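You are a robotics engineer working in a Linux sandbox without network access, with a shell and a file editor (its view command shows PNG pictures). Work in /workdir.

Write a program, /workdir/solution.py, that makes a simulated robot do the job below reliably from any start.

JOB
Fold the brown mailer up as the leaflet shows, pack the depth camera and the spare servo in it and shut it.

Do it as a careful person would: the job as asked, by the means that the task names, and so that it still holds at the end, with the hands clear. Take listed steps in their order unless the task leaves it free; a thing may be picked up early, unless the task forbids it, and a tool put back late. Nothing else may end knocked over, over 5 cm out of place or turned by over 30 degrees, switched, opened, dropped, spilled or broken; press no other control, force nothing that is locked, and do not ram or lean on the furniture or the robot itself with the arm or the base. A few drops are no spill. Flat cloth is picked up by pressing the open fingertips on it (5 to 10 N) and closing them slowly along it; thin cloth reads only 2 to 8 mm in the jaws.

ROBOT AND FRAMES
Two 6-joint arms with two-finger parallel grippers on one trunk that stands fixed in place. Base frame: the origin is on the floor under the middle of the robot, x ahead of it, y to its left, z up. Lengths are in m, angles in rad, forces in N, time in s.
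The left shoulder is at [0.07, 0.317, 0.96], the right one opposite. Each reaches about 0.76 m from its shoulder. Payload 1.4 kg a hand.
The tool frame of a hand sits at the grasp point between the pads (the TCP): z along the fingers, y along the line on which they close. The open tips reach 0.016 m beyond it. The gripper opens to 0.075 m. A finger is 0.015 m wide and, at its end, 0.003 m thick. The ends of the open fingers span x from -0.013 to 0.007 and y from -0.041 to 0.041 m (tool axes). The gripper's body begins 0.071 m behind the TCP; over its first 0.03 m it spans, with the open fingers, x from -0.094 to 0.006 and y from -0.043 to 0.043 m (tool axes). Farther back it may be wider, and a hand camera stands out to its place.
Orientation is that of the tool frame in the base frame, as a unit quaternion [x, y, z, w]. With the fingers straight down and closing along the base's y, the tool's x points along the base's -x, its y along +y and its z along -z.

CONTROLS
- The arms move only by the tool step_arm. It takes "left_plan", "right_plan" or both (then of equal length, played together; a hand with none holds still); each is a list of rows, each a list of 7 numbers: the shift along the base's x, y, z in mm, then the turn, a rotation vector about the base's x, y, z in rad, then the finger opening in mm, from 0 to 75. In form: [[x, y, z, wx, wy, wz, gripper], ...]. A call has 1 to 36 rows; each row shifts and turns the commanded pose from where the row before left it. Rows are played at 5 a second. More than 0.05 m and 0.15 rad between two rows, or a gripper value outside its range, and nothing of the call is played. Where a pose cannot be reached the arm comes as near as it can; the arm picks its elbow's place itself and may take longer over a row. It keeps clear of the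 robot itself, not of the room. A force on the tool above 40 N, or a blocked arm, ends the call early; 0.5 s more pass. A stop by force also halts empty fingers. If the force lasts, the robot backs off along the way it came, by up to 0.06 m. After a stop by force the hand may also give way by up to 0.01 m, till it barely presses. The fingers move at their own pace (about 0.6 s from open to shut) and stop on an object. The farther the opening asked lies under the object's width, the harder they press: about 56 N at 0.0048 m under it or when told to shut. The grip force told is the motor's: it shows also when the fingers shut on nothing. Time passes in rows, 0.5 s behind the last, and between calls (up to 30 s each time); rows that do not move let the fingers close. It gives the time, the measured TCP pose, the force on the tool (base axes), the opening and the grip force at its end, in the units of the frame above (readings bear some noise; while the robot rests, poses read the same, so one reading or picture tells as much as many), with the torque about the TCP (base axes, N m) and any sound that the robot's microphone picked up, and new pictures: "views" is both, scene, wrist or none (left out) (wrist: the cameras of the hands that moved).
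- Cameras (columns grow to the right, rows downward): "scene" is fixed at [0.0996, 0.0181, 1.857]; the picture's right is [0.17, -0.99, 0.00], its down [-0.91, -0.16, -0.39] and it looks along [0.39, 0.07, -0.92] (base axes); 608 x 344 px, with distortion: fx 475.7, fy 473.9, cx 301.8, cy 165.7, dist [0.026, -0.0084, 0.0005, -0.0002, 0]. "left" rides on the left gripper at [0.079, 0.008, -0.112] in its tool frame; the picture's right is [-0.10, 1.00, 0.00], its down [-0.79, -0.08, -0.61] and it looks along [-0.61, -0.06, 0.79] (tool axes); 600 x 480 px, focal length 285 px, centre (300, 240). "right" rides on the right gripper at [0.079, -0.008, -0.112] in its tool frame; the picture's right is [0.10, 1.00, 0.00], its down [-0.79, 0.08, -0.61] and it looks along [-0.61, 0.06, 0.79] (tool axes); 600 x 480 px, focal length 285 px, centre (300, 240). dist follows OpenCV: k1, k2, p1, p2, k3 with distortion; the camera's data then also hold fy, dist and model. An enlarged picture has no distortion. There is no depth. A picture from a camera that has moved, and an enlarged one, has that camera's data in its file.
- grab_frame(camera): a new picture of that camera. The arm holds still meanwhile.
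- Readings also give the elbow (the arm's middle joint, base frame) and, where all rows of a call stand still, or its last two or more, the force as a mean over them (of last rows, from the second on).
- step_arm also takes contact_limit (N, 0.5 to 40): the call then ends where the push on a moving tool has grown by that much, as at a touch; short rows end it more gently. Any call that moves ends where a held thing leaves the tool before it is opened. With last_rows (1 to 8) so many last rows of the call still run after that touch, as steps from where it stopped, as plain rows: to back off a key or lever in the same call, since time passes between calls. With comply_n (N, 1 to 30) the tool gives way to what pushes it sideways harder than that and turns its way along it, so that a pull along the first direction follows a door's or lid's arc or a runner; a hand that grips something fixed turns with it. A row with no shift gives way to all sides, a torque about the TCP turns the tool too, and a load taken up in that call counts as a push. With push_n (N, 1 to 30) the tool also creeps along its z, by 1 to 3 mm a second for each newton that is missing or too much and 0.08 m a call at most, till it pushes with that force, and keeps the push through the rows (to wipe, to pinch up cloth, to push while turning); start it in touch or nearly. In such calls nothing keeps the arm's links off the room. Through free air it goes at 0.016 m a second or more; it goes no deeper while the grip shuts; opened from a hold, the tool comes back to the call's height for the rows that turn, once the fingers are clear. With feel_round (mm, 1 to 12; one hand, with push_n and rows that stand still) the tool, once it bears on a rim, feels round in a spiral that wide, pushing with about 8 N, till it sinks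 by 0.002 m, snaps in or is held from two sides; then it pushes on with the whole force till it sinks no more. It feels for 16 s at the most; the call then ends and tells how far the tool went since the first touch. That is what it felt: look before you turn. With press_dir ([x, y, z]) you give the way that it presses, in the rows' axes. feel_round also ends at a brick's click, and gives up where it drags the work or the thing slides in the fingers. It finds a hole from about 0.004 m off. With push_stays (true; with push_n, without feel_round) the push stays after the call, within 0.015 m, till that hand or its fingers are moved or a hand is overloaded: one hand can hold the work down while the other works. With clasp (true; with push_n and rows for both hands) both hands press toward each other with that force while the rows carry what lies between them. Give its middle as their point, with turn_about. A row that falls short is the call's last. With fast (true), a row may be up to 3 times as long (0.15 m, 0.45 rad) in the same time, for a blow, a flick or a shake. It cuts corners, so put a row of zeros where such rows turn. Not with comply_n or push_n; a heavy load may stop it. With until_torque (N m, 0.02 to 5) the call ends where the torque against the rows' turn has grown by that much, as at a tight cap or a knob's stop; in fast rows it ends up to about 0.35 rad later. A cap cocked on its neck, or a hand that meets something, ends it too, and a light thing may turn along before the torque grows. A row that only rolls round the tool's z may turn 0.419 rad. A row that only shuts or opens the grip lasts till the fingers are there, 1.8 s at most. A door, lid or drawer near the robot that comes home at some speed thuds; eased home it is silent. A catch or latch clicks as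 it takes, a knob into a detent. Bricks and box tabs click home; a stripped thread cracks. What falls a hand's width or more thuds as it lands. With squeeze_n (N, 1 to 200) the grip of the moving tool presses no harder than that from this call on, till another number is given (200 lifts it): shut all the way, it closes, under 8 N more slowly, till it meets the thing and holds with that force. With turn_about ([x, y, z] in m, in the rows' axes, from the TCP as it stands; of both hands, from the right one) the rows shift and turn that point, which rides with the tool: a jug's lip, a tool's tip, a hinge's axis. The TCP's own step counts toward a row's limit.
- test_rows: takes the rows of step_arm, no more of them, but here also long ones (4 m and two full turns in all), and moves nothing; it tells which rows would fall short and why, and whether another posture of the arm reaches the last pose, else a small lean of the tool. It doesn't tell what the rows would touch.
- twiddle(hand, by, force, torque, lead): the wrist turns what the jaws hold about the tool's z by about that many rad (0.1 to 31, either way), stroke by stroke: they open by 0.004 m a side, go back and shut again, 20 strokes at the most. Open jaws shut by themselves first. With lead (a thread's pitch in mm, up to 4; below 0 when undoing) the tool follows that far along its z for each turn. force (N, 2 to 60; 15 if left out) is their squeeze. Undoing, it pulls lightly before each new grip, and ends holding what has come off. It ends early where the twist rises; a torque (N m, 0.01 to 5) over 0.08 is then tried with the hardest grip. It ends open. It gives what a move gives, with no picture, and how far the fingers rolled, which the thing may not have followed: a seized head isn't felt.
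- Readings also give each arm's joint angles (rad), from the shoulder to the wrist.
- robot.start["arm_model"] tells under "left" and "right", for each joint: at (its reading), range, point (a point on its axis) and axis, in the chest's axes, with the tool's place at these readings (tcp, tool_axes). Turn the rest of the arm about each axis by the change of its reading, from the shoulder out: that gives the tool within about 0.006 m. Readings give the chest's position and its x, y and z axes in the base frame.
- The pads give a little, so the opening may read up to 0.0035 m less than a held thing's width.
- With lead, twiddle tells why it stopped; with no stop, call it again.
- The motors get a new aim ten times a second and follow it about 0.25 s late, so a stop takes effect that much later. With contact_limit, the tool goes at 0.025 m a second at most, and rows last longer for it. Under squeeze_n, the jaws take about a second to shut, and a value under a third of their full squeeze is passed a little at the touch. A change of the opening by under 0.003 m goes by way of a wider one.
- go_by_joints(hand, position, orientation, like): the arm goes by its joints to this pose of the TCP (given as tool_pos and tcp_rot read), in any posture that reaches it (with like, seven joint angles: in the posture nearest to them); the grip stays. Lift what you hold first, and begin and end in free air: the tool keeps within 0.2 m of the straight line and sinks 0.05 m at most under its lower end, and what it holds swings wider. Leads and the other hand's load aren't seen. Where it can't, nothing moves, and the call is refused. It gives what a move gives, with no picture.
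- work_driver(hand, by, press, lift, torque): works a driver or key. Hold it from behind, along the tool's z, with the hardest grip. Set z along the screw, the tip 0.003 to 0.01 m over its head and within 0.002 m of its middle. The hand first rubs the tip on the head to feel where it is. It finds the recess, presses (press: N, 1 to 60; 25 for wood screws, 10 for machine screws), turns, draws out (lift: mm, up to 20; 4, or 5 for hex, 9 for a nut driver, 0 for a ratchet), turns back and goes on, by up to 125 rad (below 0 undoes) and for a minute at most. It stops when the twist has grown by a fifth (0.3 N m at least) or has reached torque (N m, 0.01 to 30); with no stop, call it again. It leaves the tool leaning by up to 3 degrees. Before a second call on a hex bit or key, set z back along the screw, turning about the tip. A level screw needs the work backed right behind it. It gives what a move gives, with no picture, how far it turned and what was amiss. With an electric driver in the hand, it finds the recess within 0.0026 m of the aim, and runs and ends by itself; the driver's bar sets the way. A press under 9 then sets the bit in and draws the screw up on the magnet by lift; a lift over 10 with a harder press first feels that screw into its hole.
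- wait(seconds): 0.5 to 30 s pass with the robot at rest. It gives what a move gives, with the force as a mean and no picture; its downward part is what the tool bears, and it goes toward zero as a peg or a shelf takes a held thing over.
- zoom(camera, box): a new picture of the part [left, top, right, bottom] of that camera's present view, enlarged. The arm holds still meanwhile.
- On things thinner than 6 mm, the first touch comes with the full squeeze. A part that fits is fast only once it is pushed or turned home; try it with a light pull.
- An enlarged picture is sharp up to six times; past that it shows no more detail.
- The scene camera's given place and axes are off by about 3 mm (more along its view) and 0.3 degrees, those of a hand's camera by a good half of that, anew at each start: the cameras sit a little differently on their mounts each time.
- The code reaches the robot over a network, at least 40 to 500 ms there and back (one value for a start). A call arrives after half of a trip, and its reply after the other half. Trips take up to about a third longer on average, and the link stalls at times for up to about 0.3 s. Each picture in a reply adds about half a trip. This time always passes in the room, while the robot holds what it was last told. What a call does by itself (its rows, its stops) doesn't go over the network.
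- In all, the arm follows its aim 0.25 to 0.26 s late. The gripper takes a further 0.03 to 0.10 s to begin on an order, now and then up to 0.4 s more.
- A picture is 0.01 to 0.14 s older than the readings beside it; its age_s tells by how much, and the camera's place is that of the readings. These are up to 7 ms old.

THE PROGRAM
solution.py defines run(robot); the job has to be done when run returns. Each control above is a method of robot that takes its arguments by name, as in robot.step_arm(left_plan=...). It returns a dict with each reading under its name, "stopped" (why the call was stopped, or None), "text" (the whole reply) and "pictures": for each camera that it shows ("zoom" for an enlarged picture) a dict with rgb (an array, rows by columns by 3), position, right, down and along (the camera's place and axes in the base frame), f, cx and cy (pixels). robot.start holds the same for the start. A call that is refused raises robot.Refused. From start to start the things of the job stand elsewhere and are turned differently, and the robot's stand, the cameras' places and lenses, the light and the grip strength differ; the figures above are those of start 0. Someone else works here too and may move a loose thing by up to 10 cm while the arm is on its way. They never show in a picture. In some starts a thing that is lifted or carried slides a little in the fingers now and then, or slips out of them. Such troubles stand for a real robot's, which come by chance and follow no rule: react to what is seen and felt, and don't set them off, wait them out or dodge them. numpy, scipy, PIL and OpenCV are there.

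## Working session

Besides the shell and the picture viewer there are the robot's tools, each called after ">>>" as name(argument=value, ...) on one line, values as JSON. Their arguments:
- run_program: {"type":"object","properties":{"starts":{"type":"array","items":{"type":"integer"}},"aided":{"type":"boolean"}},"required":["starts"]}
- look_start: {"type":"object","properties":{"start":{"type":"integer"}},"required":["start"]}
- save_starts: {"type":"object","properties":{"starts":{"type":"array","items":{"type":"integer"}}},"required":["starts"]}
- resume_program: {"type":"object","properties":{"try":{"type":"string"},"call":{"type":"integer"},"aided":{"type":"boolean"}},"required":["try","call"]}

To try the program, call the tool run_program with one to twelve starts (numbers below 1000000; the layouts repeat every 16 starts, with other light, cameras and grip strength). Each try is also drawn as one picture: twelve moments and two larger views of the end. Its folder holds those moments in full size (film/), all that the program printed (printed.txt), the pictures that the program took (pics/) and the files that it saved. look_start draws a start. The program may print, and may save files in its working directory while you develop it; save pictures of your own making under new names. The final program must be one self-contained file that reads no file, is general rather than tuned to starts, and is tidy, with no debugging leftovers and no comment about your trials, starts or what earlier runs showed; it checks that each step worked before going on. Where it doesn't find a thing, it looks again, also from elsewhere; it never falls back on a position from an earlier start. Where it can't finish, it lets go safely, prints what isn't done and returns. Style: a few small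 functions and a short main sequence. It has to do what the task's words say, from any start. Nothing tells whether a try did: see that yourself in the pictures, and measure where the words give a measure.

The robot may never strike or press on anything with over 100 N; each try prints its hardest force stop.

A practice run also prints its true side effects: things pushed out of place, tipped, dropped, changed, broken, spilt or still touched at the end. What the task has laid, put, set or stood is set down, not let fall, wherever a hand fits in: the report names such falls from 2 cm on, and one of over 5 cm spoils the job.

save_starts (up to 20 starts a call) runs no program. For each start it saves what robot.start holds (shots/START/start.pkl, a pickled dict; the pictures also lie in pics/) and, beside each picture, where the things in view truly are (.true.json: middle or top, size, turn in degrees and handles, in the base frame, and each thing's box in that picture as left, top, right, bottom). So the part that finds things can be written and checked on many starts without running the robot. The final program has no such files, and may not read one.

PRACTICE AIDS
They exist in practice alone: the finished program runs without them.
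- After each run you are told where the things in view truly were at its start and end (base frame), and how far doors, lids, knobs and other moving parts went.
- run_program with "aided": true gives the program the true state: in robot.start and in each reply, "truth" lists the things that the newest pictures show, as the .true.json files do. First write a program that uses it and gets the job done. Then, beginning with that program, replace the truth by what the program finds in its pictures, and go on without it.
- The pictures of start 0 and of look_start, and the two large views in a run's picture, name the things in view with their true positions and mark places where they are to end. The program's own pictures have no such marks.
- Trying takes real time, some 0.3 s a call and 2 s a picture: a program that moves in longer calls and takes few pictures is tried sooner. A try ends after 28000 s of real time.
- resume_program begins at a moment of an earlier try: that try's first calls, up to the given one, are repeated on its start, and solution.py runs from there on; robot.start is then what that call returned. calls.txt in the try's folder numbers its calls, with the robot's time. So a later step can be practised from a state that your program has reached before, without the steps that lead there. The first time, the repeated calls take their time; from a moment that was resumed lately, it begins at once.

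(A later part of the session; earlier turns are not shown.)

>>> run_program(starts=[0,2,4,5,6,9,10,13], aided=true)

```text
start 0: the program ran to its end; ended at 1196 s after 451 calls; force stops 0; side effects: none; picture: runs/055_start0/film.png
truly, at the start (base frame, m): brown mailer middle [0.511, 0.291, 0.741], turned -170.0 degrees; depth camera middle [0.492, -0.146, 0.749], turned -164.0 degrees; brown mailer inside top [0.512, 0.287, 0.743], turned -170.0 degrees; spare servo middle [0.487, 0.512, 0.75], turned 156.0 degrees; brown mailer right front ear middle [0.397, 0.353, 0.741], turned to -0.0 degrees (shut 90.0, open 0.0); brown mailer right inner wall middle [0.333, 0.26, 0.741], turned to -0.0 degrees (shut 90.0, open 0.0); brown mailer front wall middle [0.498, 0.371, 0.741], turned to 0.0 degrees (shut 90.0, open 0.0)
truly, at the end (base frame, m): brown mailer middle [0.395, -0.01, 0.741], turned -92.0 degrees; depth camera middle [0.389, -0.034, 0.764], turned -89.0 degrees; brown mailer inside top [0.399, -0.011, 0.743], turned -92.0 degrees; spare servo middle [0.416, 0.016, 0.753], turned -92.0 degrees; brown mailer tuck flap middle [0.44, -0.012, 0.928], turned to 13.4 degrees (shut 90.0, open 0.0); brown mailer right lid wing middle [0.442, -0.107, 0.853], turned to 0.1 degrees (shut 90.0, open 0.0); brown mailer right wall top middle [0.391, -0.091, 0.803], turned to 82.8 degrees (shut 90.0, open 0.0); brown mailer lid middle [0.446, -0.012, 0.852], turned to -1.5 degrees (shut 90.0, open 0.0); brown mailer right front ear middle [0.36, -0.089, 0.772], turned to 89.5 degrees (shut 90.0, open 0.0); brown mailer right inner wall middle [0.392, -0.087, 0.774], turned to 96.5 degrees (shut 90.0, open 0.0); brown mailer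 right outer wall middle [0.391, -0.094, 0.772], turned to 89.6 degrees (shut 90.0, open 0.0); brown mailer front wall middle [0.34, -0.008, 0.772], turned to 85.1 degrees (shut 90.0, open 0.0); brown mailer left wall top middle [0.398, 0.07, 0.803], turned to 83.3 degrees (shut 90.0, open 0.0); brown mailer left lid wing middle [0.45, 0.082, 0.852], turned to -1.0 degrees (shut 90.0, open 0.0); brown mailer back wall middle [0.445, -0.012, 0.772], turned to 90.9 degrees (shut 90.0, open 0.0); brown mailer left front ear middle [0.366, 0.071, 0.772], turned to 89.8 degrees (shut 90.0, open 0.0)
truly, parts that move: brown mailer right front ear turns from 90 (shut) to 0 (open) degrees: -0 at the start, -19 to 170.3 on the way, 89.5 at the end; brown mailer right inner wall turns from 90 (shut) to 0 (open) degrees: -0 at the start, -0.1 to 110.9 on the way, 96.5 at the end; brown mailer front wall turns from 90 (shut) to 0 (open) degrees: 0 at the start, 0 to 143.3 on the way, 85.1 at the end; brown mailer right wall top turns from 90 (shut) to 0 (open) degrees: -0 at the start, -0.1 to 94.4 on the way, 82.8 at the end; brown mailer right outer wall turns from 90 (shut) to 0 (open) degrees: -0 at the start, -0.2 to 91.6 on the way, 89.6 at the end; brown mailer right back ear turns from 90 (shut) to 0 (open) degrees: 0 at the start, -16.2 to 160 on the way, 89.5 at the end; brown mailer right lid wing turns from 90 (shut) to 0 (open) degrees: 0 at the start, -0.2 to 0.3 on the way, 0.1 at the end; brown mailer back wall turns from 90 (shut) to 0 (open) degrees: -0 at the start, -0.5 to 143.8 on the way, 90.9 at the end

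start 2: the program ran to its end; ended at 127 s after 73 calls; force stops 0; side effects: none; picture: runs/055_start2/film.png
truly, at the start (base frame, m): brown mailer middle [0.5, 0.041, 0.741], turned -155.0 degrees; depth camera middle [0.718, -0.337, 0.749], turned -6.0 degrees; brown mailer inside top [0.502, 0.038, 0.743], turned -155.0 degrees; spare servo middle [0.423, 0.268, 0.75], turned 74.0 degrees; brown mailer right front ear middle [0.373, 0.071, 0.741], turned to -0.0 degrees (shut 90.0, open 0.0); brown mailer right inner wall middle [0.337, -0.036, 0.741], turned to -0.0 degrees (shut 90.0, open 0.0); brown mailer right wall top middle [0.366, -0.022, 0.741], turned to -0.0 degrees (shut 90.0, open 0.0); brown mailer right outer wall middle [0.397, -0.007, 0.741], turned to -0.0 degrees (shut 90.0, open 0.0); brown mailer front wall middle [0.466, 0.115, 0.741], turned to 0.0 degrees (shut 90.0, open 0.0); brown mailer right back ear middle [0.442, -0.075, 0.741], turned to 0.0 degrees (shut 90.0, open 0.0); brown mailer back wall middle [0.535, -0.033, 0.741], turned to -0.0 degrees (shut 90.0, open 0.0); brown mailer left front ear middle [0.559, 0.158, 0.741], turned to -0.0 degrees (shut 90.0, open 0.0); brown mailer right lid wing middle [0.484, -0.146, 0.741], turned to 0.0 degrees (shut 90.0, open 0.0); brown mailer left outer wall middle [0.603, 0.09, 0.741], turned to -0.0 degrees (shut 90.0, open 0.0)
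truly, at the end (base frame, m): brown mailer middle [0.5, 0.041, 0.741], turned -155.0 degrees; depth camera middle [0.718, -0.337, 0.749], turned -6.0 degrees; brown mailer inside top [0.502, 0.038, 0.743], turned -155.0 degrees; spare servo middle [0.433, 0.398, 0.75], turned -159.0 degrees; brown mailer right front ear middle [0.373, 0.071, 0.741], turned to -0.0 degrees (shut 90.0, open 0.0); brown mailer front wall middle [0.466, 0.115, 0.741], turned to 0.0 degrees (shut 90.0, open 0.0); brown mailer right lid wing middle [0.484, -0.146, 0.741], turned to 0.0 degrees (shut 90.0, open 0.0); brown mailer left front ear middle [0.559, 0.158, 0.741], turned to -0.0 degrees (shut 90.0, open 0.0); brown mailer right outer wall middle [0.397, -0.007, 0.741], turned to -0.0 degrees (shut 90.0, open 0.0); brown mailer tuck flap middle [0.602, -0.175, 0.741], turned to -0.0 degrees (shut 90.0, open 0.0); brown mailer right inner wall middle [0.337, -0.036, 0.741], turned to -0.0 degrees (shut 90.0, open 0.0); brown mailer right back ear middle [0.442, -0.075, 0.741], turned to 0.0 degrees (shut 90.0, open 0.0); brown mailer lid middle [0.569, -0.106, 0.741], turned to -0.0 degrees (shut 90.0, open 0.0); brown mailer left outer wall middle [0.603, 0.09, 0.741], turned to -0.0 degrees (shut 90.0, open 0.0)
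truly, parts that move: brown mailer right front ear turns from 90 (shut) to 0 (open) degrees: -0 at the start, -0 to -0 on the way, -0 at the end; brown mailer right inner wall turns from 90 (shut) to 0 (open) degrees: -0 at the start, -0 to -0 on the way, -0 at the end; brown mailer right wall top turns from 90 (shut) to 0 (open) degrees: -0 at the start, -0 to -0 on the way, -0 at the end; brown mailer right outer wall turns from 90 (shut) to 0 (open) degrees: -0 at the start, -0 to -0 on the way, -0 at the end; brown mailer front wall turns from 90 (shut) to 0 (open) degrees: 0 at the start, 0 to 0 on the way, 0 at the end; brown mailer right back ear turns from 90 (shut) to 0 (open) degrees: 0 at the start, 0 to 0 on the way, 0 at the end; brown mailer back wall turns from 90 (shut) to 0 (open) degrees: -0 at the start, -0 to -0 on the way, -0 at the end; brown mailer left front ear turns from 90 (shut) to 0 (open) degrees: -0 at the start, -0 to -0 on the way, -0 at the end

start 4: the program ran to its end; ended at 314 s after 173 calls; force stops 0; side effects: none; picture: runs/055_start4/film.png
truly, at the start (base frame, m): brown mailer middle [0.427, -0.009, 0.741], turned -68.0 degrees; depth camera middle [0.409, -0.364, 0.749], turned -140.0 degrees; brown mailer inside top [0.43, -0.008, 0.743], turned -68.0 degrees; spare servo middle [0.498, 0.174, 0.75], turned 75.0 degrees; brown mailer right front ear middle [0.39, -0.134, 0.741], turned to -0.0 degrees (shut 90.0, open 0.0); brown mailer front wall middle [0.351, -0.04, 0.741], turned to 0.0 degrees (shut 90.0, open 0.0); brown mailer right outer wall middle [0.469, -0.115, 0.741], turned to -0.0 degrees (shut 90.0, open 0.0); brown mailer right wall top middle [0.482, -0.146, 0.741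], turned to -0.0 degrees (shut 90.0, open 0.0); brown mailer right inner wall middle [0.494, -0.177, 0.741], turned to -0.0 degrees (shut 90.0, open 0.0); brown mailer left front ear middle [0.314, 0.056, 0.741], turned to -0.0 degrees (shut 90.0, open 0.0); brown mailer right back ear middle [0.54, -0.074, 0.741], turned to 0.0 degrees (shut 90.0, open 0.0); brown mailer left outer wall middle [0.384, 0.097, 0.741], turned to -0.0 degrees (shut 90.0, open 0.0); brown mailer back wall middle [0.503, 0.021, 0.741], turned to -0.0 degrees (shut 90.0, open 0.0); brown mailer left inner wall middle [0.359, 0.159, 0.741], turned to -0.0 degrees (shut 90.0, open 0.0); brown mailer left wall top middle [0.371, 0.128, 0.741], turned to -0.0 degrees (shut 90.0, open 0.0); brown mailer left back ear middle [0.463, 0.116, 0.741], turned to 0.0 degrees (shut 90.0, open 0.0)
truly, at the end (base frame, m): brown mailer middle [0.39, -0.081, 0.742], turned -8.0 degrees; depth camera middle [0.378, -0.403, 0.749], turned -179.0 degrees; brown mailer inside top [0.39, -0.077, 0.743], turned -8.0 degrees; spare servo middle [0.384, 0.399, 0.75], turned -159.0 degrees; brown mailer tuck flap middle [0.424, 0.155, 0.742], turned to 0.4 degrees (shut 90.0, open 0.0); brown mailer lid middle [0.413, 0.079, 0.742], turned to -0.0 degrees (shut 90.0, open 0.0); brown mailer left lid wing middle [0.32, 0.093, 0.742], turned to 0.3 degrees (shut 90.0, open 0.0); brown mailer right lid wing middle [0.506, 0.066, 0.742], turned to 0.5 degrees (shut 90.0, open 0.0); brown mailer back wall middle [0.402, 0.0, 0.742], turned to -0.0 degrees (shut 90.0, open 0.0); brown mailer left back ear middle [0.3, 0.013, 0.742], turned to 0.3 degrees (shut 90.0, open 0.0); brown mailer right back ear middle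 [0.503, -0.016, 0.742], turned to 0.2 degrees (shut 90.0, open 0.0); brown mailer front wall middle [0.378, -0.162, 0.742], turned to 0.0 degrees (shut 90.0, open 0.0); brown mailer right front ear middle [0.48, -0.176, 0.742], turned to 0.2 degrees (shut 90.0, open 0.0); brown mailer left front ear middle [0.277, -0.147, 0.742], turned to 0.1 degrees (shut 90.0, open 0.0); brown mailer left outer wall middle [0.277, -0.065, 0.742], turned to 0.0 degrees (shut 90.0, open 0.0); brown mailer left wall top middle [0.244, -0.06, 0.742], turned to -0.0 degrees (shut 90.0, open 0.0)
truly, parts that move: brown mailer right front ear turns from 90 (shut) to 0 (open) degrees: -0 at the start, -0 to 0.2 on the way, 0.2 at the end; brown mailer front wall turns from 90 (shut) to 0 (open) degrees: 0 at the start, 0 to 0.2 on the way, 0 at the end; brown mailer right outer wall turns from 90 (shut) to 0 (open) degrees: -0 at the start, -0 to 0.2 on the way, 0 at the end; brown mailer right wall top turns from 90 (shut) to 0 (open) degrees: -0 at the start, -0 to -0 on the way, -0 at the end; brown mailer right inner wall turns from 90 (shut) to 0 (open) degrees: -0 at the start, -0 to -0 on the way, -0 at the end; brown mailer left front ear turns from 90 (shut) to 0 (open) degrees: -0 at the start, -0 to 0.1 on the way, 0.1 at the end; brown mailer right back ear turns from 90 (shut) to 0 (open) degrees: 0 at the start, 0 to 0.2 on the way, 0.2 at the end; brown mailer left outer wall turns from 90 (shut) to 0 (open) degrees: -0 at the start, -0 to 0.2 on the way, 0 at the end

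start 5: the program ran to its end; ended at 285 s after 129 calls; force stops 0; side effects: none; picture: runs/055_start5/film.png
truly, at the start (base frame, m): brown mailer middle [0.327, 0.03, 0.741], turned -72.0 degrees; depth camera middle [0.385, -0.248, 0.749], turned 157.0 degrees; brown mailer inside top [0.33, 0.031, 0.743], turned -72.0 degrees; spare servo middle [0.373, 0.349, 0.75], turned 43.0 degrees; brown mailer left outer wall middle [0.291, 0.138, 0.741], turned to -0.0 degrees (shut 90.0, open 0.0); brown mailer left wall top middle [0.28, 0.17, 0.741], turned to -0.0 degrees (shut 90.0, open 0.0); brown mailer right front ear middle [0.283, -0.093, 0.741], turned to -0.0 degrees (shut 90.0, open 0.0); brown mailer left back ear middle [0.371, 0.153, 0.741], turned to 0.0 degrees (shut 90.0, open 0.0); brown mailer left inner wall middle [0.269, 0.202, 0.741], turned to -0.0 degrees (shut 90.0, open 0.0); brown mailer front wall middle [0.249, 0.004, 0.741], turned to 0.0 degrees (shut 90.0, open 0.0); brown mailer left front ear middle [0.218, 0.102, 0.741], turned to -0.0 degrees (shut 90.0, open 0.0); brown mailer right outer wall middle [0.363, -0.078, 0.741], turned to -0.0 degrees (shut 90.0, open 0.0); brown mailer right wall top middle [0.374, -0.11, 0.741], turned to -0.0 degrees (shut 90.0, open 0.0); brown mailer back wall middle [0.405, 0.056, 0.741], turned to -0.0 degrees (shut 90.0, open 0.0); brown mailer right inner wall middle [0.384, -0.141, 0.741], turned to -0.0 degrees (shut 90.0, open 0.0); brown mailer left lid wing middle [0.451, 0.171, 0.741], turned to 0.0 degrees (shut 90.0, open 0.0)
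truly, at the end (base frame, m): brown mailer middle [0.32, -0.082, 0.742], turned -14.0 degrees; depth camera middle [0.383, -0.404, 0.749], turned 179.0 degrees; brown mailer inside top [0.321, -0.078, 0.743], turned -14.0 degrees; spare servo middle [0.385, 0.399, 0.75], turned -159.0 degrees; brown mailer right front ear middle [0.4, -0.184, 0.742], turned to 0.1 degrees (shut 90.0, open 0.0); brown mailer tuck flap middle [0.377, 0.15, 0.742], turned to 0.4 degrees (shut 90.0, open 0.0); brown mailer right outer wall middle [0.43, -0.109, 0.742], turned to 0.0 degrees (shut 90.0, open 0.0); brown mailer right wall top middle [0.463, -0.117, 0.742], turned to 0.0 degrees (shut 90.0, open 0.0); brown mailer right inner wall middle [0.495, -0.125, 0.742], turned to 0.0 degrees (shut 90.0, open 0.0); brown mailer front wall middle [0.3, -0.161, 0.742], turned to 0.0 degrees (shut 90.0, open 0.0); brown mailer right back ear middle [0.438, -0.028, 0.742], turned to 0.4 degrees (shut 90.0, open 0.0); brown mailer lid middle [0.358, 0.076, 0.741], turned to 0.0 degrees (shut 90.0, open 0.0); brown mailer left lid wing middle [0.267, 0.099, 0.742], turned to 0.3 degrees (shut 90.0, open 0.0); brown mailer back wall middle [0.339, -0.002, 0.742], turned to -0.0 degrees (shut 90.0, open 0.0); brown mailer right lid wing middle [0.45, 0.054, 0.742], turned to 0.4 degrees (shut 90.0, open 0.0); brown mailer left front ear middle [0.201, -0.135, 0.742], turned to 0.1 degrees (shut 90.0, open 0.0)
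truly, parts that move: brown mailer left outer wall turns from 90 (shut) to 0 (open) degrees: -0 at the start, -0 to -0 on the way, 0 at the end; brown mailer left wall top turns from 90 (shut) to 0 (open) degrees: -0 at the start, -0 to -0 on the way, -0 at the end; brown mailer right front ear turns from 90 (shut) to 0 (open) degrees: -0 at the start, -0 to 0.1 on the way, 0.1 at the end; brown mailer left back ear turns from 90 (shut) to 0 (open) degrees: 0 at the start, 0 to 0.3 on the way, 0.3 at the end; brown mailer left inner wall turns from 90 (shut) to 0 (open) degrees: -0 at the start, -0 to -0 on the way, -0 at the end; brown mailer front wall turns from 90 (shut) to 0 (open) degrees: 0 at the start, 0 to 0.2 on the way, 0 at the end; brown mailer left front ear turns from 90 (shut) to 0 (open) degrees: -0 at the start, -0 to 0.1 on the way, 0.1 at the end; brown mailer right outer wall turns from 90 (shut) to 0 (open) degrees: -0 at the start, -0 to 0.1 on the way, 0 at the end

start 6: the program ran to its end; ended at 1142 s after 395 calls; force stops 0; side effects: none; picture: runs/055_start6/film.png
truly, at the start (base frame, m): brown mailer middle [0.426, -0.114, 0.741], turned -18.0 degrees; depth camera middle [0.387, -0.394, 0.749], turned -171.0 degrees; brown mailer inside top [0.427, -0.11, 0.743], turned -18.0 degrees; spare servo middle [0.333, 0.08, 0.75], turned 61.0 degrees; brown mailer left front ear middle [0.303, -0.159, 0.741], turned to -0.0 degrees (shut 90.0, open 0.0); brown mailer front wall middle [0.401, -0.192, 0.741], turned to 0.0 degrees (shut 90.0, open 0.0); brown mailer left outer wall middle [0.317, -0.079, 0.741], turned to -0.0 degrees (shut 90.0, open 0.0); brown mailer left wall top middle [0.285, -0.068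, 0.741], turned to -0.0 degrees (shut 90.0, open 0.0); brown mailer right front ear middle [0.498, -0.222, 0.741], turned to -0.0 degrees (shut 90.0, open 0.0); brown mailer left inner wall middle [0.254, -0.058, 0.741], turned to -0.0 degrees (shut 90.0, open 0.0); brown mailer left back ear middle [0.353, -0.006, 0.741], turned to 0.0 degrees (shut 90.0, open 0.0); brown mailer right outer wall middle [0.534, -0.149, 0.741], turned to -0.0 degrees (shut 90.0, open 0.0); brown mailer back wall middle [0.451, -0.036, 0.741], turned to -0.0 degrees (shut 90.0, open 0.0); brown mailer right wall top middle [0.566, -0.16, 0.741], turned to -0.0 degrees (shut 90.0, open 0.0); brown mailer right back ear middle [0.548, -0.069, 0.741], turned to 0.0 degrees (shut 90.0, open 0.0); brown mailer right inner wall middle [0.598, -0.17, 0.741], turned to -0.0 degrees (shut 90.0, open 0.0)
truly, at the end (base frame, m): brown mailer middle [0.401, -0.011, 0.741], turned -89.0 degrees; depth camera middle [0.387, -0.394, 0.749], turned -171.0 degrees; brown mailer inside top [0.405, -0.011, 0.743], turned -89.0 degrees; spare servo middle [0.382, 0.399, 0.75], turned -89.0 degrees; brown mailer right lid wing middle [0.46, -0.104, 0.852], turned to 0.2 degrees (shut 90.0, open 0.0); brown mailer right wall top middle [0.402, -0.091, 0.803], turned to 86.8 degrees (shut 90.0, open 0.0); brown mailer right front ear middle [0.37, -0.092, 0.773], turned to 89.4 degrees (shut 90.0, open 0.0); brown mailer right outer wall middle [0.402, -0.094, 0.772], turned to 89.5 degrees (shut 90.0, open 0.0); brown mailer tuck flap middle [0.457, -0.01, 0.929], turned to 11.7 degrees (shut 90.0, open 0.0); brown mailer lid middle [0.458, -0.01, 0.852], turned to 0.9 degrees (shut 90.0, open 0.0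); brown mailer front wall middle [0.346, -0.012, 0.771], turned to 83.6 degrees (shut 90.0, open 0.0); brown mailer back wall middle [0.454, -0.01, 0.772], turned to 86.4 degrees (shut 90.0, open 0.0); brown mailer left wall top middle [0.399, 0.069, 0.803], turned to 81.3 degrees (shut 90.0, open 0.0); brown mailer left lid wing middle [0.457, 0.084, 0.852], turned to 0.5 degrees (shut 90.0, open 0.0); brown mailer left front ear middle [0.367, 0.069, 0.773], turned to 89.5 degrees (shut 90.0, open 0.0); brown mailer left outer wall middle [0.399, 0.073, 0.772], turned to 89.6 degrees (shut 90.0, open 0.0)
truly, parts that move: brown mailer left front ear turns from 90 (shut) to 0 (open) degrees: -0 at the start, -22.9 to 168.6 on the way, 89.5 at the end; brown mailer front wall turns from 90 (shut) to 0 (open) degrees: 0 at the start, 0 to 144.8 on the way, 83.6 at the end; brown mailer left outer wall turns from 90 (shut) to 0 (open) degrees: -0 at the start, -0 to 91.1 on the way, 89.6 at the end; brown mailer left wall top turns from 90 (shut) to 0 (open) degrees: -0 at the start, -0.1 to 90.3 on the way, 81.3 at the end; brown mailer right front ear turns from 90 (shut) to 0 (open) degrees: -0 at the start, -22.9 to 171.7 on the way, 89.4 at the end; brown mailer left inner wall turns from 90 (shut) to 0 (open) degrees: -0 at the start, -0.1 to 111.2 on the way, 97.9 at the end; brown mailer left back ear turns from 90 (shut) to 0 (open) degrees: 0 at the start, -12.9 to 160.1 on the way, 89.4 at the end; brown mailer right outer wall turns from 90 (shut) to 0 (open) degrees: -0 at the start, -0 to 91.5 on the way, 89.5 at the end

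start 9: the program ran to its end; ended at 298 s after 165 calls; force stops 0; side effects: none; picture: runs/055_start9/film.png
truly, at the start (base frame, m): brown mailer middle [0.47, 0.111, 0.741], turned 102.0 degrees; depth camera middle [0.41, -0.228, 0.749], turned 41.0 degrees; brown mailer inside top [0.466, 0.111, 0.743], turned 102.0 degrees; spare servo middle [0.405, 0.412, 0.75], turned 31.0 degrees; brown mailer right back ear middle [0.37, 0.195, 0.741], turned to 0.0 degrees (shut 90.0, open 0.0); brown mailer right lid wing middle [0.292, 0.17, 0.741], turned to 0.0 degrees (shut 90.0, open 0.0); brown mailer left lid wing middle [0.331, -0.015, 0.741], turned to 0.0 degrees (shut 90.0, open 0.0); brown mailer tuck flap middle [0.236, 0.061, 0.741], turned to -0.0 degrees (shut 90.0, open 0.0); brown mailer right wall top middle [0.439, 0.256, 0.741], turned to -0.0 degrees (shut 90.0, open 0.0); brown mailer lid middle [0.311, 0.077, 0.741], turned to -0.0 degrees (shut 90.0, open 0.0); brown mailer right outer wall middle [0.446, 0.223, 0.741], turned to -0.0 degrees (shut 90.0, open 0.0); brown mailer right inner wall middle [0.432, 0.288, 0.741], turned to -0.0 degrees (shut 90.0, open 0.0); brown mailer left back ear middle [0.413, -0.006, 0.741], turned to 0.0 degrees (shut 90.0, open 0.0); brown mailer back wall middle [0.39, 0.094, 0.741], turned to -0.0 degrees (shut 90.0, open 0.0); brown mailer right front ear middle [0.527, 0.229, 0.741], turned to -0.0 degrees (shut 90.0, open 0.0); brown mailer left outer wall middle [0.494, 0.0, 0.741], turned to -0.0 degrees (shut 90.0, open 0.0)
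truly, at the end (base frame, m): brown mailer middle [0.395, 0.086, 0.742], turned 173.0 degrees; depth camera middle [0.385, -0.398, 0.749], turned 1.0 degrees; brown mailer inside top [0.395, 0.082, 0.743], turned 173.0 degrees; spare servo middle [0.405, 0.412, 0.75], turned 31.0 degrees; brown mailer tuck flap middle [0.367, -0.152, 0.742], turned to 0.3 degrees (shut 90.0, open 0.0); brown mailer lid middle [0.376, -0.076, 0.741], turned to 0.0 degrees (shut 90.0, open 0.0); brown mailer front wall middle [0.405, 0.167, 0.742], turned to 0.1 degrees (shut 90.0, open 0.0); brown mailer right front ear middle [0.303, 0.178, 0.742], turned to 0.2 degrees (shut 90.0, open 0.0); brown mailer left lid wing middle [0.47, -0.087, 0.742], turned to 0.4 degrees (shut 90.0, open 0.0); brown mailer right lid wing middle [0.282, -0.064, 0.742], turned to 0.1 degrees (shut 90.0, open 0.0); brown mailer right outer wall middle [0.282, 0.099, 0.742], turned to 0.0 degrees (shut 90.0, open 0.0); brown mailer back wall middle [0.386, 0.004, 0.742], turned to -0.0 degrees (shut 90.0, open 0.0); brown mailer left front ear middle [0.507, 0.154, 0.742], turned to 0.1 degrees (shut 90.0, open 0.0); brown mailer left back ear middle [0.488, -0.006, 0.742], turned to 0.4 degrees (shut 90.0, open 0.0); brown mailer right wall top middle [0.249, 0.103, 0.742], turned to -0.1 degrees (shut 90.0, open 0.0); brown mailer right inner wall middle [0.216, 0.107, 0.741], turned to -0.0 degrees (shut 90.0, open 0.0)
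truly, parts that move: brown mailer right back ear turns from 90 (shut) to 0 (open) degrees: 0 at the start, 0 to 0.4 on the way, 0.4 at the end; brown mailer right lid wing turns from 90 (shut) to 0 (open) degrees: 0 at the start, 0 to 0.1 on the way, 0.1 at the end; brown mailer left lid wing turns from 90 (shut) to 0 (open) degrees: 0 at the start, 0 to 0.4 on the way, 0.4 at the end; brown mailer tuck flap turns from 90 (shut) to 0 (open) degrees: -0 at the start, -0 to 0.3 on the way, 0.3 at the end; brown mailer right wall top turns from 90 (shut) to 0 (open) degrees: -0 at the start, -0.1 to -0 on the way, -0.1 at the end; brown mailer lid turns from 90 (shut) to 0 (open) degrees: -0 at the start, -0 to 0.1 on the way, 0 at the end; brown mailer right outer wall turns from 90 (shut) to 0 (open) degrees: -0 at the start, -0 to 0.2 on the way, 0 at the end; brown mailer right inner wall turns from 90 (shut) to 0 (open) degrees: -0 at the start, -0 to -0 on the way, -0 at the end

start 10: the program ran to its end; ended at 305 s after 144 calls; force stops 0; side effects: none; picture: runs/055_start10/film.png
truly, at the start (base frame, m): brown mailer middle [0.469, -0.038, 0.741], turned 53.0 degrees; depth camera middle [0.36, -0.398, 0.749], turned 92.0 degrees; brown mailer inside top [0.466, -0.036, 0.743], turned 53.0 degrees; spare servo middle [0.38, 0.384, 0.75], turned 139.0 degrees; brown mailer left inner wall middle [0.36, -0.182, 0.741], turned to -0.0 degrees (shut 90.0, open 0.0); brown mailer left wall top middle [0.38, -0.156, 0.741], turned to -0.0 degrees (shut 90.0, open 0.0); brown mailer left outer wall middle [0.4, -0.129, 0.741], turned to -0.0 degrees (shut 90.0, open 0.0); brown mailer left back ear middle [0.343, -0.071, 0.741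], turned to 0.0 degrees (shut 90.0, open 0.0); brown mailer left front ear middle [0.471, -0.168, 0.741], turned to -0.0 degrees (shut 90.0, open 0.0); brown mailer left lid wing middle [0.283, -0.015, 0.741], turned to 0.0 degrees (shut 90.0, open 0.0); brown mailer back wall middle [0.403, 0.012, 0.741], turned to -0.0 degrees (shut 90.0, open 0.0); brown mailer front wall middle [0.534, -0.087, 0.741], turned to 0.0 degrees (shut 90.0, open 0.0); brown mailer lid middle [0.339, 0.06, 0.741], turned to -0.0 degrees (shut 90.0, open 0.0); brown mailer tuck flap middle [0.278, 0.106, 0.741], turned to -0.0 degrees (shut 90.0, open 0.0); brown mailer right back ear middle [0.467, 0.092, 0.741], turned to 0.0 degrees (shut 90.0, open 0.0); brown mailer right front ear middle [0.595, -0.005, 0.741], turned to -0.0 degrees (shut 90.0, open 0.0)
truly, at the end (base frame, m): brown mailer middle [0.402, -0.087, 0.742], turned 6.0 degrees; depth camera middle [0.36, -0.398, 0.749], turned 92.0 degrees; brown mailer inside top [0.402, -0.083, 0.743], turned 6.0 degrees; spare servo middle [0.38, 0.384, 0.75], turned 139.0 degrees; brown mailer tuck flap middle [0.375, 0.15, 0.742], turned to 0.2 degrees (shut 90.0, open 0.0); brown mailer lid middle [0.384, 0.074, 0.741], turned to 0.0 degrees (shut 90.0, open 0.0); brown mailer right lid wing middle [0.477, 0.085, 0.742], turned to 0.2 degrees (shut 90.0, open 0.0); brown mailer left lid wing middle [0.29, 0.064, 0.742], turned to 0.3 degrees (shut 90.0, open 0.0); brown mailer back wall middle [0.393, -0.006, 0.742], turned to -0.1 degrees (shut 90.0, open 0.0); brown mailer right back ear middle [0.495, 0.004, 0.742], turned to 0.3 degrees (shut 90.0, open 0.0); brown mailer left back ear middle [0.291, -0.019, 0.742],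 turned to 0.1 degrees (shut 90.0, open 0.0); brown mailer left front ear middle [0.309, -0.179, 0.742], turned to 0.1 degrees (shut 90.0, open 0.0); brown mailer front wall middle [0.411, -0.168, 0.742], turned to 0.0 degrees (shut 90.0, open 0.0); brown mailer right outer wall middle [0.515, -0.074, 0.742], turned to 0.0 degrees (shut 90.0, open 0.0); brown mailer right wall top middle [0.549, -0.07, 0.742], turned to 0.0 degrees (shut 90.0, open 0.0); brown mailer left outer wall middle [0.289, -0.1, 0.742], turned to 0.0 degrees (shut 90.0, open 0.0)
truly, parts that move: brown mailer left inner wall turns from 90 (shut) to 0 (open) degrees: -0 at the start, -0 to -0 on the way, -0 at the end; brown mailer left wall top turns from 90 (shut) to 0 (open) degrees: -0 at the start, -0 to -0 on the way, -0 at the end; brown mailer left outer wall turns from 90 (shut) to 0 (open) degrees: -0 at the start, -0 to 0.1 on the way, 0 at the end; brown mailer left back ear turns from 90 (shut) to 0 (open) degrees: 0 at the start, 0 to 0.2 on the way, 0.1 at the end; brown mailer left front ear turns from 90 (shut) to 0 (open) degrees: -0 at the start, -0 to 0.1 on the way, 0.1 at the end; brown mailer left lid wing turns from 90 (shut) to 0 (open) degrees: 0 at the start, 0 to 0.3 on the way, 0.3 at the end; brown mailer back wall turns from 90 (shut) to 0 (open) degrees: -0 at the start, -0.1 to -0 on the way, -0.1 at the end; brown mailer front wall turns from 90 (shut) to 0 (open) degrees: 0 at the start, 0 to 0.2 on the way, 0 at the end

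start 13: the program ran to its end; ended at 233 s after 129 calls; force stops 0; side effects: none; picture: runs/055_start13/film.png
truly, at the start (base frame, m): brown mailer middle [0.406, 0.044, 0.741], turned -89.0 degrees; depth camera middle [0.596, -0.143, 0.749], turned 156.0 degrees; brown mailer inside top [0.41, 0.044, 0.743], turned -89.0 degrees; spare servo middle [0.51, 0.295, 0.75], turned 0.0 degrees; brown mailer left inner wall middle [0.402, 0.225, 0.741], turned to -0.0 degrees (shut 90.0, open 0.0); brown mailer right inner wall middle [0.409, -0.137, 0.741], turned to -0.0 degrees (shut 90.0, open 0.0); brown mailer left wall top middle [0.403, 0.192, 0.741], turned to -0.0 degrees (shut 90.0, open 0.0); brown mailer right wall top middle [0.408, -0.104, 0.741], turned to -0.0 degrees (shut 90.0, open 0.0)
truly, at the end (base frame, m): brown mailer middle [0.38, -0.083, 0.742], turned -9.0 degrees; brown mailer inside top [0.381, -0.079, 0.743], turned -9.0 degrees; spare servo middle [0.378, 0.4, 0.75], turned -88.0 degrees; brown mailer right front ear middle [0.468, -0.179, 0.742], turned to 0.2 degrees (shut 90.0, open 0.0); brown mailer tuck flap middle [0.419, 0.153, 0.742], turned to 0.3 degrees (shut 90.0, open 0.0); brown mailer front wall middle [0.367, -0.163, 0.742], turned to 0.0 degrees (shut 90.0, open 0.0); brown mailer right outer wall middle [0.493, -0.101, 0.742], turned to 0.0 degrees (shut 90.0, open 0.0); brown mailer right wall top middle [0.526, -0.107, 0.742], turned to 0.1 degrees (shut 90.0, open 0.0); brown mailer right inner wall middle [0.558, -0.112, 0.742], turned to 0.0 degrees (shut 90.0, open 0.0); brown mailer lid middle [0.406, 0.078, 0.741], turned to 0.0 degrees (shut 90.0, open 0.0); brown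 mailer right back ear middle [0.494, -0.02, 0.742], turned to 0.6 degrees (shut 90.0, open 0.0); brown mailer left front ear middle [0.266, -0.145, 0.742], turned to 0.5 degrees (shut 90.0, open 0.0); brown mailer back wall middle [0.393, -0.001, 0.742], turned to -0.0 degrees (shut 90.0, open 0.0); brown mailer right lid wing middle [0.5, 0.062, 0.742], turned to 0.4 degrees (shut 90.0, open 0.0); brown mailer left lid wing middle [0.313, 0.093, 0.742], turned to 0.5 degrees (shut 90.0, open 0.0); brown mailer left outer wall middle [0.268, -0.064, 0.742], turned to 0.0 degrees (shut 90.0, open 0.0)
truly, parts that move: brown mailer left inner wall turns from 90 (shut) to 0 (open) degrees: -0 at the start, -0 to -0 on the way, -0 at the end; brown mailer right inner wall turns from 90 (shut) to 0 (open) degrees: -0 at the start, -0 to 0.1 on the way, 0 at the end; brown mailer left wall top turns from 90 (shut) to 0 (open) degrees: -0 at the start, -0 to -0 on the way, -0 at the end; brown mailer right wall top turns from 90 (shut) to 0 (open) degrees: -0 at the start, -0 to 0.3 on the way, 0.1 at the end; brown mailer left front ear turns from 90 (shut) to 0 (open) degrees: -0 at the start, -0 to 0.5 on the way, 0.5 at the end; brown mailer left outer wall turns from 90 (shut) to 0 (open) degrees: -0 at the start, -0 to -0 on the way, 0 at the end; brown mailer left back ear turns from 90 (shut) to 0 (open) degrees: 0 at the start, 0 to 0.5 on the way, 0.5 at the end; brown mailer right front ear turns from 90 (shut) to 0 (open) degrees: -0 at the start, -0 to 0.3 on the way, 0.2 at the end
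```

```bash
cd /workdir; for s in 0 6; do echo "## $s"; cut -c1-150 runs/055_start$s/log.txt; done
```

```text
## 0
26  learn e(1 1 -0) 14 med 1.4 max 2.5
  strip 300 720
29  see (512 292 -171) e(1 1 -1) mf0.02
31   servo (490 515 -115)e(3 3 -1)
33   depth camera (495 -146 16)e(3 0 -0)
37   depth camera (495 -142 16)e(3 4 -0)
47   depth camera (383 -403 -1)e(5 3 0)
50  see (512 294 -170) e(1 3 -0) mf0.01
57  see (405 103 -170) e(2 1 0) mf0.06
64  see (395 88 -175) e(3 1 -0) mf0.01
85  learn e(2 3 -0) 14 med 1.6 max 3.4
  strip 280 720
88  see (393 88 -176) e(1 1 -1) mf0.02
91  see (393 89 -176) e(1 2 -1) mf0.02
92 == 1 lay the mailer out t=204
105  see (393 91 -175) e(2 3 -0) mf0.01 F=16/14
106 == 2 lift the front wall t=239
113  see (393 88 -176) e(2 3 0) mf0.06 F=16/11
126  see (394 86 -176) e(3 3 0) mf0.06 flap=4/4 F=16/11
126 AGAIN lift the tuck flap
139  see (393 88 -176) e(2 3 -0) mf0.03 flap=22/21 F=16/11
140 == 3 lift the tuck flap t=330
158  see (392 90 -176) e(2 4 -0) mf0.01 B=85/84 LB=-5/-4 RB=-5/-4
159 == 4 fold the back wall t=394
174  see (393 79 179) e(1 3 0) mf0.00 F=86/84 LF=-5/-7 RF=-6/-7
175 == 5 fold the front wall t=440
184  see (423 2 -116) e(2 5 1) mf0.01 lid=-4/0
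214  see (417 -3 -64) e(2 4 -0) mf0.01 B=70/70 RB=94/94 RF=97/98
215 == 6 fold the ears t=557
245  see (385 3 -90) e(2 3 0) mf0.00 B=73/73 LB=95/95 LF=102/102
246 == 7 fold the ears t=650
260  see (396 -4 -90) e(2 4 0) mf0.00 B=79/78 Ro=52/49
261 == 8 raise the side walls t=691
275  see (398 1 -90) e(0 3 0) mf0.00 B=80/80 Lo=52/49
276 == 9 raise the side walls t=734
284 !! stopped in row 26 (right hand): the held thing left the tool; the commanded pose is now the measured one
288 !! stopped in row 6 (right hand): the held thing left the tool; the commanded pose is now the measured one
292 !! heard: click
300  see (387 3 -90) e(-8 5 -0) mf0.09 lid=16/1 B=76/88 F=110/84 Ro=90/90 Rt=72/83 Ri=97/96
301 == 10 roll the side walls in t=823
312 !! stopped in row 6 (left hand): the held thing left the tool; the commanded pose is now the measured one
316 !! heard: click
324  see (392 1 -90) e(-1 4 0) mf0.06 lid=10/0 B=83/91 F=92/85 Lo=92/90 Lt=60/83 Li=97/96 Rt=72/83
325 == 11 roll the side walls in t=909
328  see (395 -2 -90) e(2 1 -0) mf0.01 lid=8/0 flap=3/11 Lt=60/83 Rt=72/83
330   servo (488 519 -112)e(1 7 2)
334   servo (487 517 -115)e(0 5 -1)
345  see (395 2 -90) e(2 5 -0) mf0.06 Lt=62/83 Li=105/96 Rt=72/83
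347   servo (378 402 -70)e(0 4 -0)
349   servo (379 394 -67)e(1 -4 3)
360   servo (417 14 1)e(3 -1 3)
364  see (398 -9 -92) e(5 2 1) mf0.04 Lt=62/83 Li=105/96 Rt=72/83
365 == 12 pack the servo t=1017
368  see (398 -11 -93) e(5 0 -0) mf0.03 Lt=62/83 Li=105/96 Rt=72/83
370   depth camera (382 -404 -1)e(4 2 0)
372   depth camera (383 -401 1)e(5 5 2)
379 !! the right forearm leant on something, up to 5 N stopped in row 6 (right hand): the force on the tool changed by as much as was asked; the comma
388  see (397 -8 -92) e(2 2 -0) mf0.00 Lt=62/83 Rt=72/83
404 FAILED the depth camera is nowhere to be seen
410  see (397 -8 -92) e(2 2 0) mf0.00 Lt=62/83 Rt=72/83
426 FAILED the depth camera is nowhere to be seen
432  see (396 -9 -92) e(1 1 -0) mf0.01 Lt=62/83 Rt=72/83
448 FAILED the depth camera is nowhere to be seen
451 GIVE UP at 13 pack the depth camera
end t=1195
## 6
26  learn e(1 3 0) 14 med 1.4 max 3.1
  strip 200 665
29  see (426 -112 -18) e(0 2 0) mf0.01
33   servo (337 82 151)e(4 2 0)
37   servo (336 81 152)e(3 1 1)
47   servo (381 398 -74)e(1 2 -2)
49   depth camera (387 -392 9)e(0 2 -0)
52  see (426 -110 -18) e(-0 4 0) mf0.04
59  see (402 -85 -6) e(3 3 -0) mf0.01
66  see (396 -83 -4) e(1 3 -0) mf0.02
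87  learn e(1 3 -0) 14 med 1.9 max 2.9
  strip 200 665
90  see (396 -83 -4) e(1 3 -0) mf0.01
93  see (396 -83 -4) e(1 3 -0) mf0.01
94 == 1 lay the mailer out t=203
107  see (396 -84 -4) e(1 2 1) mf0.01 F=14/13
108 == 2 lift the front wall t=240
121  see (397 -82 -4) e(2 3 1) mf0.01 flap=8/9
121 AGAIN lift the tuck flap
134  see (396 -84 -4) e(1 3 -0) mf0.01 flap=22/24
135 == 3 lift the tuck flap t=308
153  see (395 -88 -4) e(1 1 0) mf0.01 lid=8/-0 B=79/83 LB=3/-1 RB=2/-1
154 == 4 fold the back wall t=373
169  see (396 -76 1) e(1 4 1) mf0.01 flap=31/25 F=87/85 LF=-10/-9 RF=-10/-9
170 == 5 fold the front wall t=418
179  see (427 0 -63) e(1 2 1) mf0.01
208  see (419 3 -115) e(1 2 -0) mf0.01 B=68/70 LB=95/95 LF=102/100
209 == 6 fold the ears t=531
238  see (383 -1 -90) e(0 2 0) mf0.00 B=70/71 RB=95/94 RF=97/101
239 == 7 fold the ears t=622
253  see (401 -7 -90) e(0 3 0) mf0.00 B=79/78 Ro=52/49
254 == 8 raise the side walls t=664
268  see (403 -6 -90) e(-1 4 0) mf0.01 B=80/81 Lo=52/49
269 == 9 raise the side walls t=706
280 !! stopped in row 6 (right hand): the held thing left the tool; the commanded pose is now the measured one
284 !! heard: click
292  see (399 -5 -89) e(-6 5 1) mf0.07 lid=13/1 B=78/89 F=95/84 Lt=-10/1 Ro=90/90 Rt=64/82 Ri=32/97
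292 AGAIN roll the side walls in
322  see (402 -8 -89) e(5 3 0) mf0.02 Lt=-10/1 Ro=90/90 Rt=62/87 Ri=97/92
323 == 10 roll the side walls in t=905
337 !! heard: click
344  see (416 -8 -89) e(15 3 -0) mf0.09 lid=-5/1 flap=6/12 B=95/87 F=73/84 LF=102/90 Lo=90/90 Lt=70/81 Li=97/98 Rt=62/87
345 == 11 roll the side walls in t=986
348  see (426 -8 -89) e(25 3 -0) mf0.12 lid=-17/1 B=106/87 F=62/84 LF=102/90 Lt=70/81 Rt=65/87 Ri=55/93
350   servo (380 401 -71)e(-0 5 1)
351 !! the left forearm leant on something, up to 22 N stopped in row 13 (left hand): the arm was blocked (hand on something outside); the commanded p
351 FAILED stopped in row 13 (left hand): the arm was blocked (hand on something outside); the commanded pose is now the measured one
354 !! the left forearm leant on something, up to 46 N hardest press of base, trunk or arm so far: 45 N stopped in row 6 (left hand): the arm was bloc
355 !! the left forearm leant on something, up to 16 N hardest press of base, trunk or arm so far: 45 N
356 !! the left forearm leant on something, up to 9 N hardest press of base, trunk or arm so far: 45 N
357 !! hardest press of base, trunk or arm so far: 45 N
359  see (428 -6 -88) e(27 5 1) mf0.14 lid=-24/1 B=112/87 F=56/84 LB=99/89 LF=102/90 Lt=70/81 Rt=65/87 Ri=55/93
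360 !! hardest press of base, trunk or arm so far: 45 N
361   servo (379 401 -74)e(-1 5 -2)
362 !! hardest press of base, trunk or arm so far: 45 N
364 !! hardest press of base, trunk or arm so far: 45 N
365   servo (381 399 -73)e(1 3 -1)
366 !! hardest press of base, trunk or arm so far: 45 N
367 !! hardest press of base, trunk or arm so far: 45 N
368 !! hardest press of base, trunk or arm so far: 45 N
369 !! hardest press of base, trunk or arm so far: 45 N
370 !! hardest press of base, trunk or arm so far: 45 N
371 !! hardest press of base, trunk or arm so far: 45 N
372 !! hardest press of base, trunk or arm so far: 45 N
373 !! hardest press of base, trunk or arm so far: 45 N
374 !! hardest press of base, trunk or arm so far: 45 N
376  see (431 -6 -88) e(30 5 1) mf0.13 lid=-25/1 B=113/87 F=52/84 LB=137/89 LF=102/90 Lt=70/81 RB=100/89 Rt=65/87 Ri=55/93
377 !! hardest press of base, trunk or arm so far: 45 N
378   servo (382 404 2)e(0 5 1)
379 !! hardest press of base, trunk or arm so far: 45 N
380   servo -
380 FAILED the servo is no longer where it was
381 !! hardest press of base, trunk or arm so far: 45 N
382 !! hardest press of base, trunk or arm so far: 45 N
383 !! hardest press of base, trunk or arm so far: 45 N
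384 !! hardest press of base, trunk or arm so far: 45 N
385 !! hardest press of base, trunk or arm so far: 45 N
387  see (432 -9 -88) e(31 2 1) mf0.14 lid=-24/1 B=113/87 F=48/84 LB=137/89 Lt=70/81 RB=100/89 Rt=65/87 Ri=55/93
388 !! hardest press of base, trunk or arm so far: 45 N
389   servo (383 404 1)e(1 5 0)
390 !! hardest press of base, trunk or arm so far: 45 N
391   servo -
391 FAILED the servo is no longer where it was
392 !! hardest press of base, trunk or arm so far: 45 N
393 !! hardest press of base, trunk or arm so far: 45 N
394 !! hardest press of base, trunk or arm so far: 45 N
395 !! hardest press of base, trunk or arm so far: 45 N
395 GIVE UP at 12 pack the servo
end t=1142
```

```bash
cd /workdir && for s in 2 4 5 10; do echo "## $s"; cut -c1-120 runs/055_start$s/log.txt | head -24; done; grep -A9 -m3 'drag' runs/055_start5/moves.txt | cut -c1-150 | head -40
```

```text
## 2
26  learn e(8 3 1) 14 med 1.4 max 2.6
  strip 355 755
29  see (507 45 -154) e(7 4 1) mf0.04
31   servo (432 271 162)e(9 3 -2)
35   servo (432 269 163)e(9 1 -1)
45   servo (440 400 -71)e(7 2 -2)
47   depth camera (731 -334 -7)e(13 3 -1)
49 FAILED the depth camera is out of reach
54   depth camera (730 -332 -8)e(12 5 -2)
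56 FAILED the depth camera is out of reach
61   depth camera (730 -331 -7)e(12 6 -1)
63 FAILED the depth camera is out of reach
68   depth camera (729 -331 -6)e(11 6 -0)
70 FAILED the depth camera is out of reach
73 GIVE UP at 1 make room for folding
end t=127
## 4
26  learn e(-3 2 0) 14 med 1.8 max 2.9
  strip 250 710
29  see (423 -6 -68) e(-4 3 0) mf0.02
31   servo (495 179 164)e(-3 5 -1)
35   servo (496 176 163)e(-2 2 -2)
45   servo (381 401 -70)e(-3 2 -1)
47   depth camera (408 -362 40)e(-1 2 -0)
51   depth camera (409 -358 40)e(0 6 -0)
61   depth camera (377 -399 2)e(-1 4 1)
64  see (422 -6 -68) e(-5 3 0) mf0.03
71  see (386 -52 -36) e(-2 3 -0) mf0.01
78  see (383 -74 -16) e(-2 2 1) mf0.01
85  see (384 -77 -12) e(-1 3 1) mf0.01
92  see (384 -79 -10) e(-2 3 1) mf0.01
99  see (385 -79 -10) e(-2 3 -0) mf0.01
106  see (386 -80 -10) e(-2 2 0) mf0.01
113  see (386 -79 -9) e(-3 3 1) mf0.01
113 FAILED the mailer doesn't get to its place
117 AGAIN lay the mailer out
120  see (386 -78 -9) e(-3 4 1) mf0.00
127  see (387 -80 -9) e(-2 2 -0) mf0.01
134  see (387 -79 -9) e(-2 3 0) mf0.01
141  see (388 -80 -9) e(-1 2 0) mf0.01
148  see (388 -79 -8) e(-2 3 1) mf0.01
## 5
26  learn e(-4 0 1) 14 med 1.7 max 2.6
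  strip 150 570
29  see (323 30 -72) e(-4 0 0) mf0.01
31   servo (370 349 133)e(-3 -0 0)
35   servo (371 346 131)e(-2 -3 -2)
45   servo (381 398 -69)e(-4 -1 -0)
47   depth camera (381 -249 -23)e(-4 -1 0)
51   depth camera (381 -248 -23)e(-4 -0 0)
61   depth camera (380 -404 -0)e(-3 0 1)
64  see (322 31 -72) e(-5 1 0) mf0.01
71  see (313 -59 -34) e(-3 0 -0) mf0.01
78  see (317 -79 -18) e(-2 1 -0) mf0.01
85  see (317 -80 -16) e(-3 1 -0) mf0.01
92  see (317 -80 -15) e(-4 1 -0) mf0.01
99  see (317 -81 -14) e(-3 1 1) mf0.01
106  see (317 -81 -14) e(-3 1 0) mf0.01
113  see (317 -81 -14) e(-3 1 0) mf0.02
113 FAILED the mailer doesn't get to its place
117 AGAIN lay the mailer out
120  see (283 -17 -122) e(-37 65 -108) mf0.33
123  see (280 -17 -121) e(-40 65 -107) mf0.31
126  see (290 -15 -123) e(-30 67 -109) mf0.30
126 FAILED the mailer can't be made out
129 GIVE UP at 1 lay the mailer out
## 10
26  learn e(-9 7 0) 14 med 1.6 max 2.6
  strip 190 640
29  see (460 -31 53) e(-9 7 0) mf0.01
31   servo (369 394 -128)e(-11 10 3)
33   depth camera (356 -391 92)e(-4 7 0)
36  see (459 -32 53) e(-10 6 0) mf0.02
43  see (422 -79 25) e(-8 6 0) mf0.01
50  see (406 -80 16) e(-8 7 1) mf0.01
57  see (401 -80 13) e(-8 7 1) mf0.01
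64  see (398 -80 11) e(-8 7 1) mf0.01
71  see (396 -79 10) e(-8 8 1) mf0.02
78  see (396 -80 9) e(-8 7 1) mf0.01
85  see (395 -80 8) e(-8 7 0) mf0.01
85 FAILED the mailer doesn't get to its place
88 AGAIN lay the mailer out
91  see (395 -80 8) e(-8 7 0) mf0.01
98  see (395 -80 8) e(-8 7 1) mf0.01
105  see (394 -80 8) e(-8 7 1) mf0.01
112  see (394 -80 8) e(-8 7 1) mf0.01
119  see (394 -80 7) e(-8 7 0) mf0.01
126  see (394 -80 7) e(-8 7 0) mf0.01
133  see (394 -80 7) e(-8 7 0) mf0.01
140  see (394 -80 7) e(-8 7 1) mf0.01
140 FAILED the mailer doesn't get to its place
65 drag l(-70 97 11) r(65 -29 11)
66 drag l(-73 94 2)F(-2 -2 13) r(67 -33 2)F(2 -5 6)
67 drag l(-72 81 3)F(-3 5 11) r(85 -25 2)F(-3 -2 8) d(42 -78 37)
68 drag l(-68 75 61) r(88 -16 61)
69 observe l(-78 200 194) r(120 -110 194)
71  see (313 -59 -34) e(-3 0 -0) mf0.01
72 drag l(-29 127 12) r(23 -51 12)
73 drag l(-35 127 2)F(-0 0 12) r(22 -55 2)F(0 2 10)
74 drag l(-43 122 2)F(6 4 10) r(49 -41 2)F(-6 -4 7) d(12 -17 14)
75 drag l(-44 118 60) r(61 -28 62) d(-2 -2 2)
76 observe l(-30 232 195) r(75 -120 193)
78  see (317 -79 -18) e(-2 1 -0) mf0.01
```

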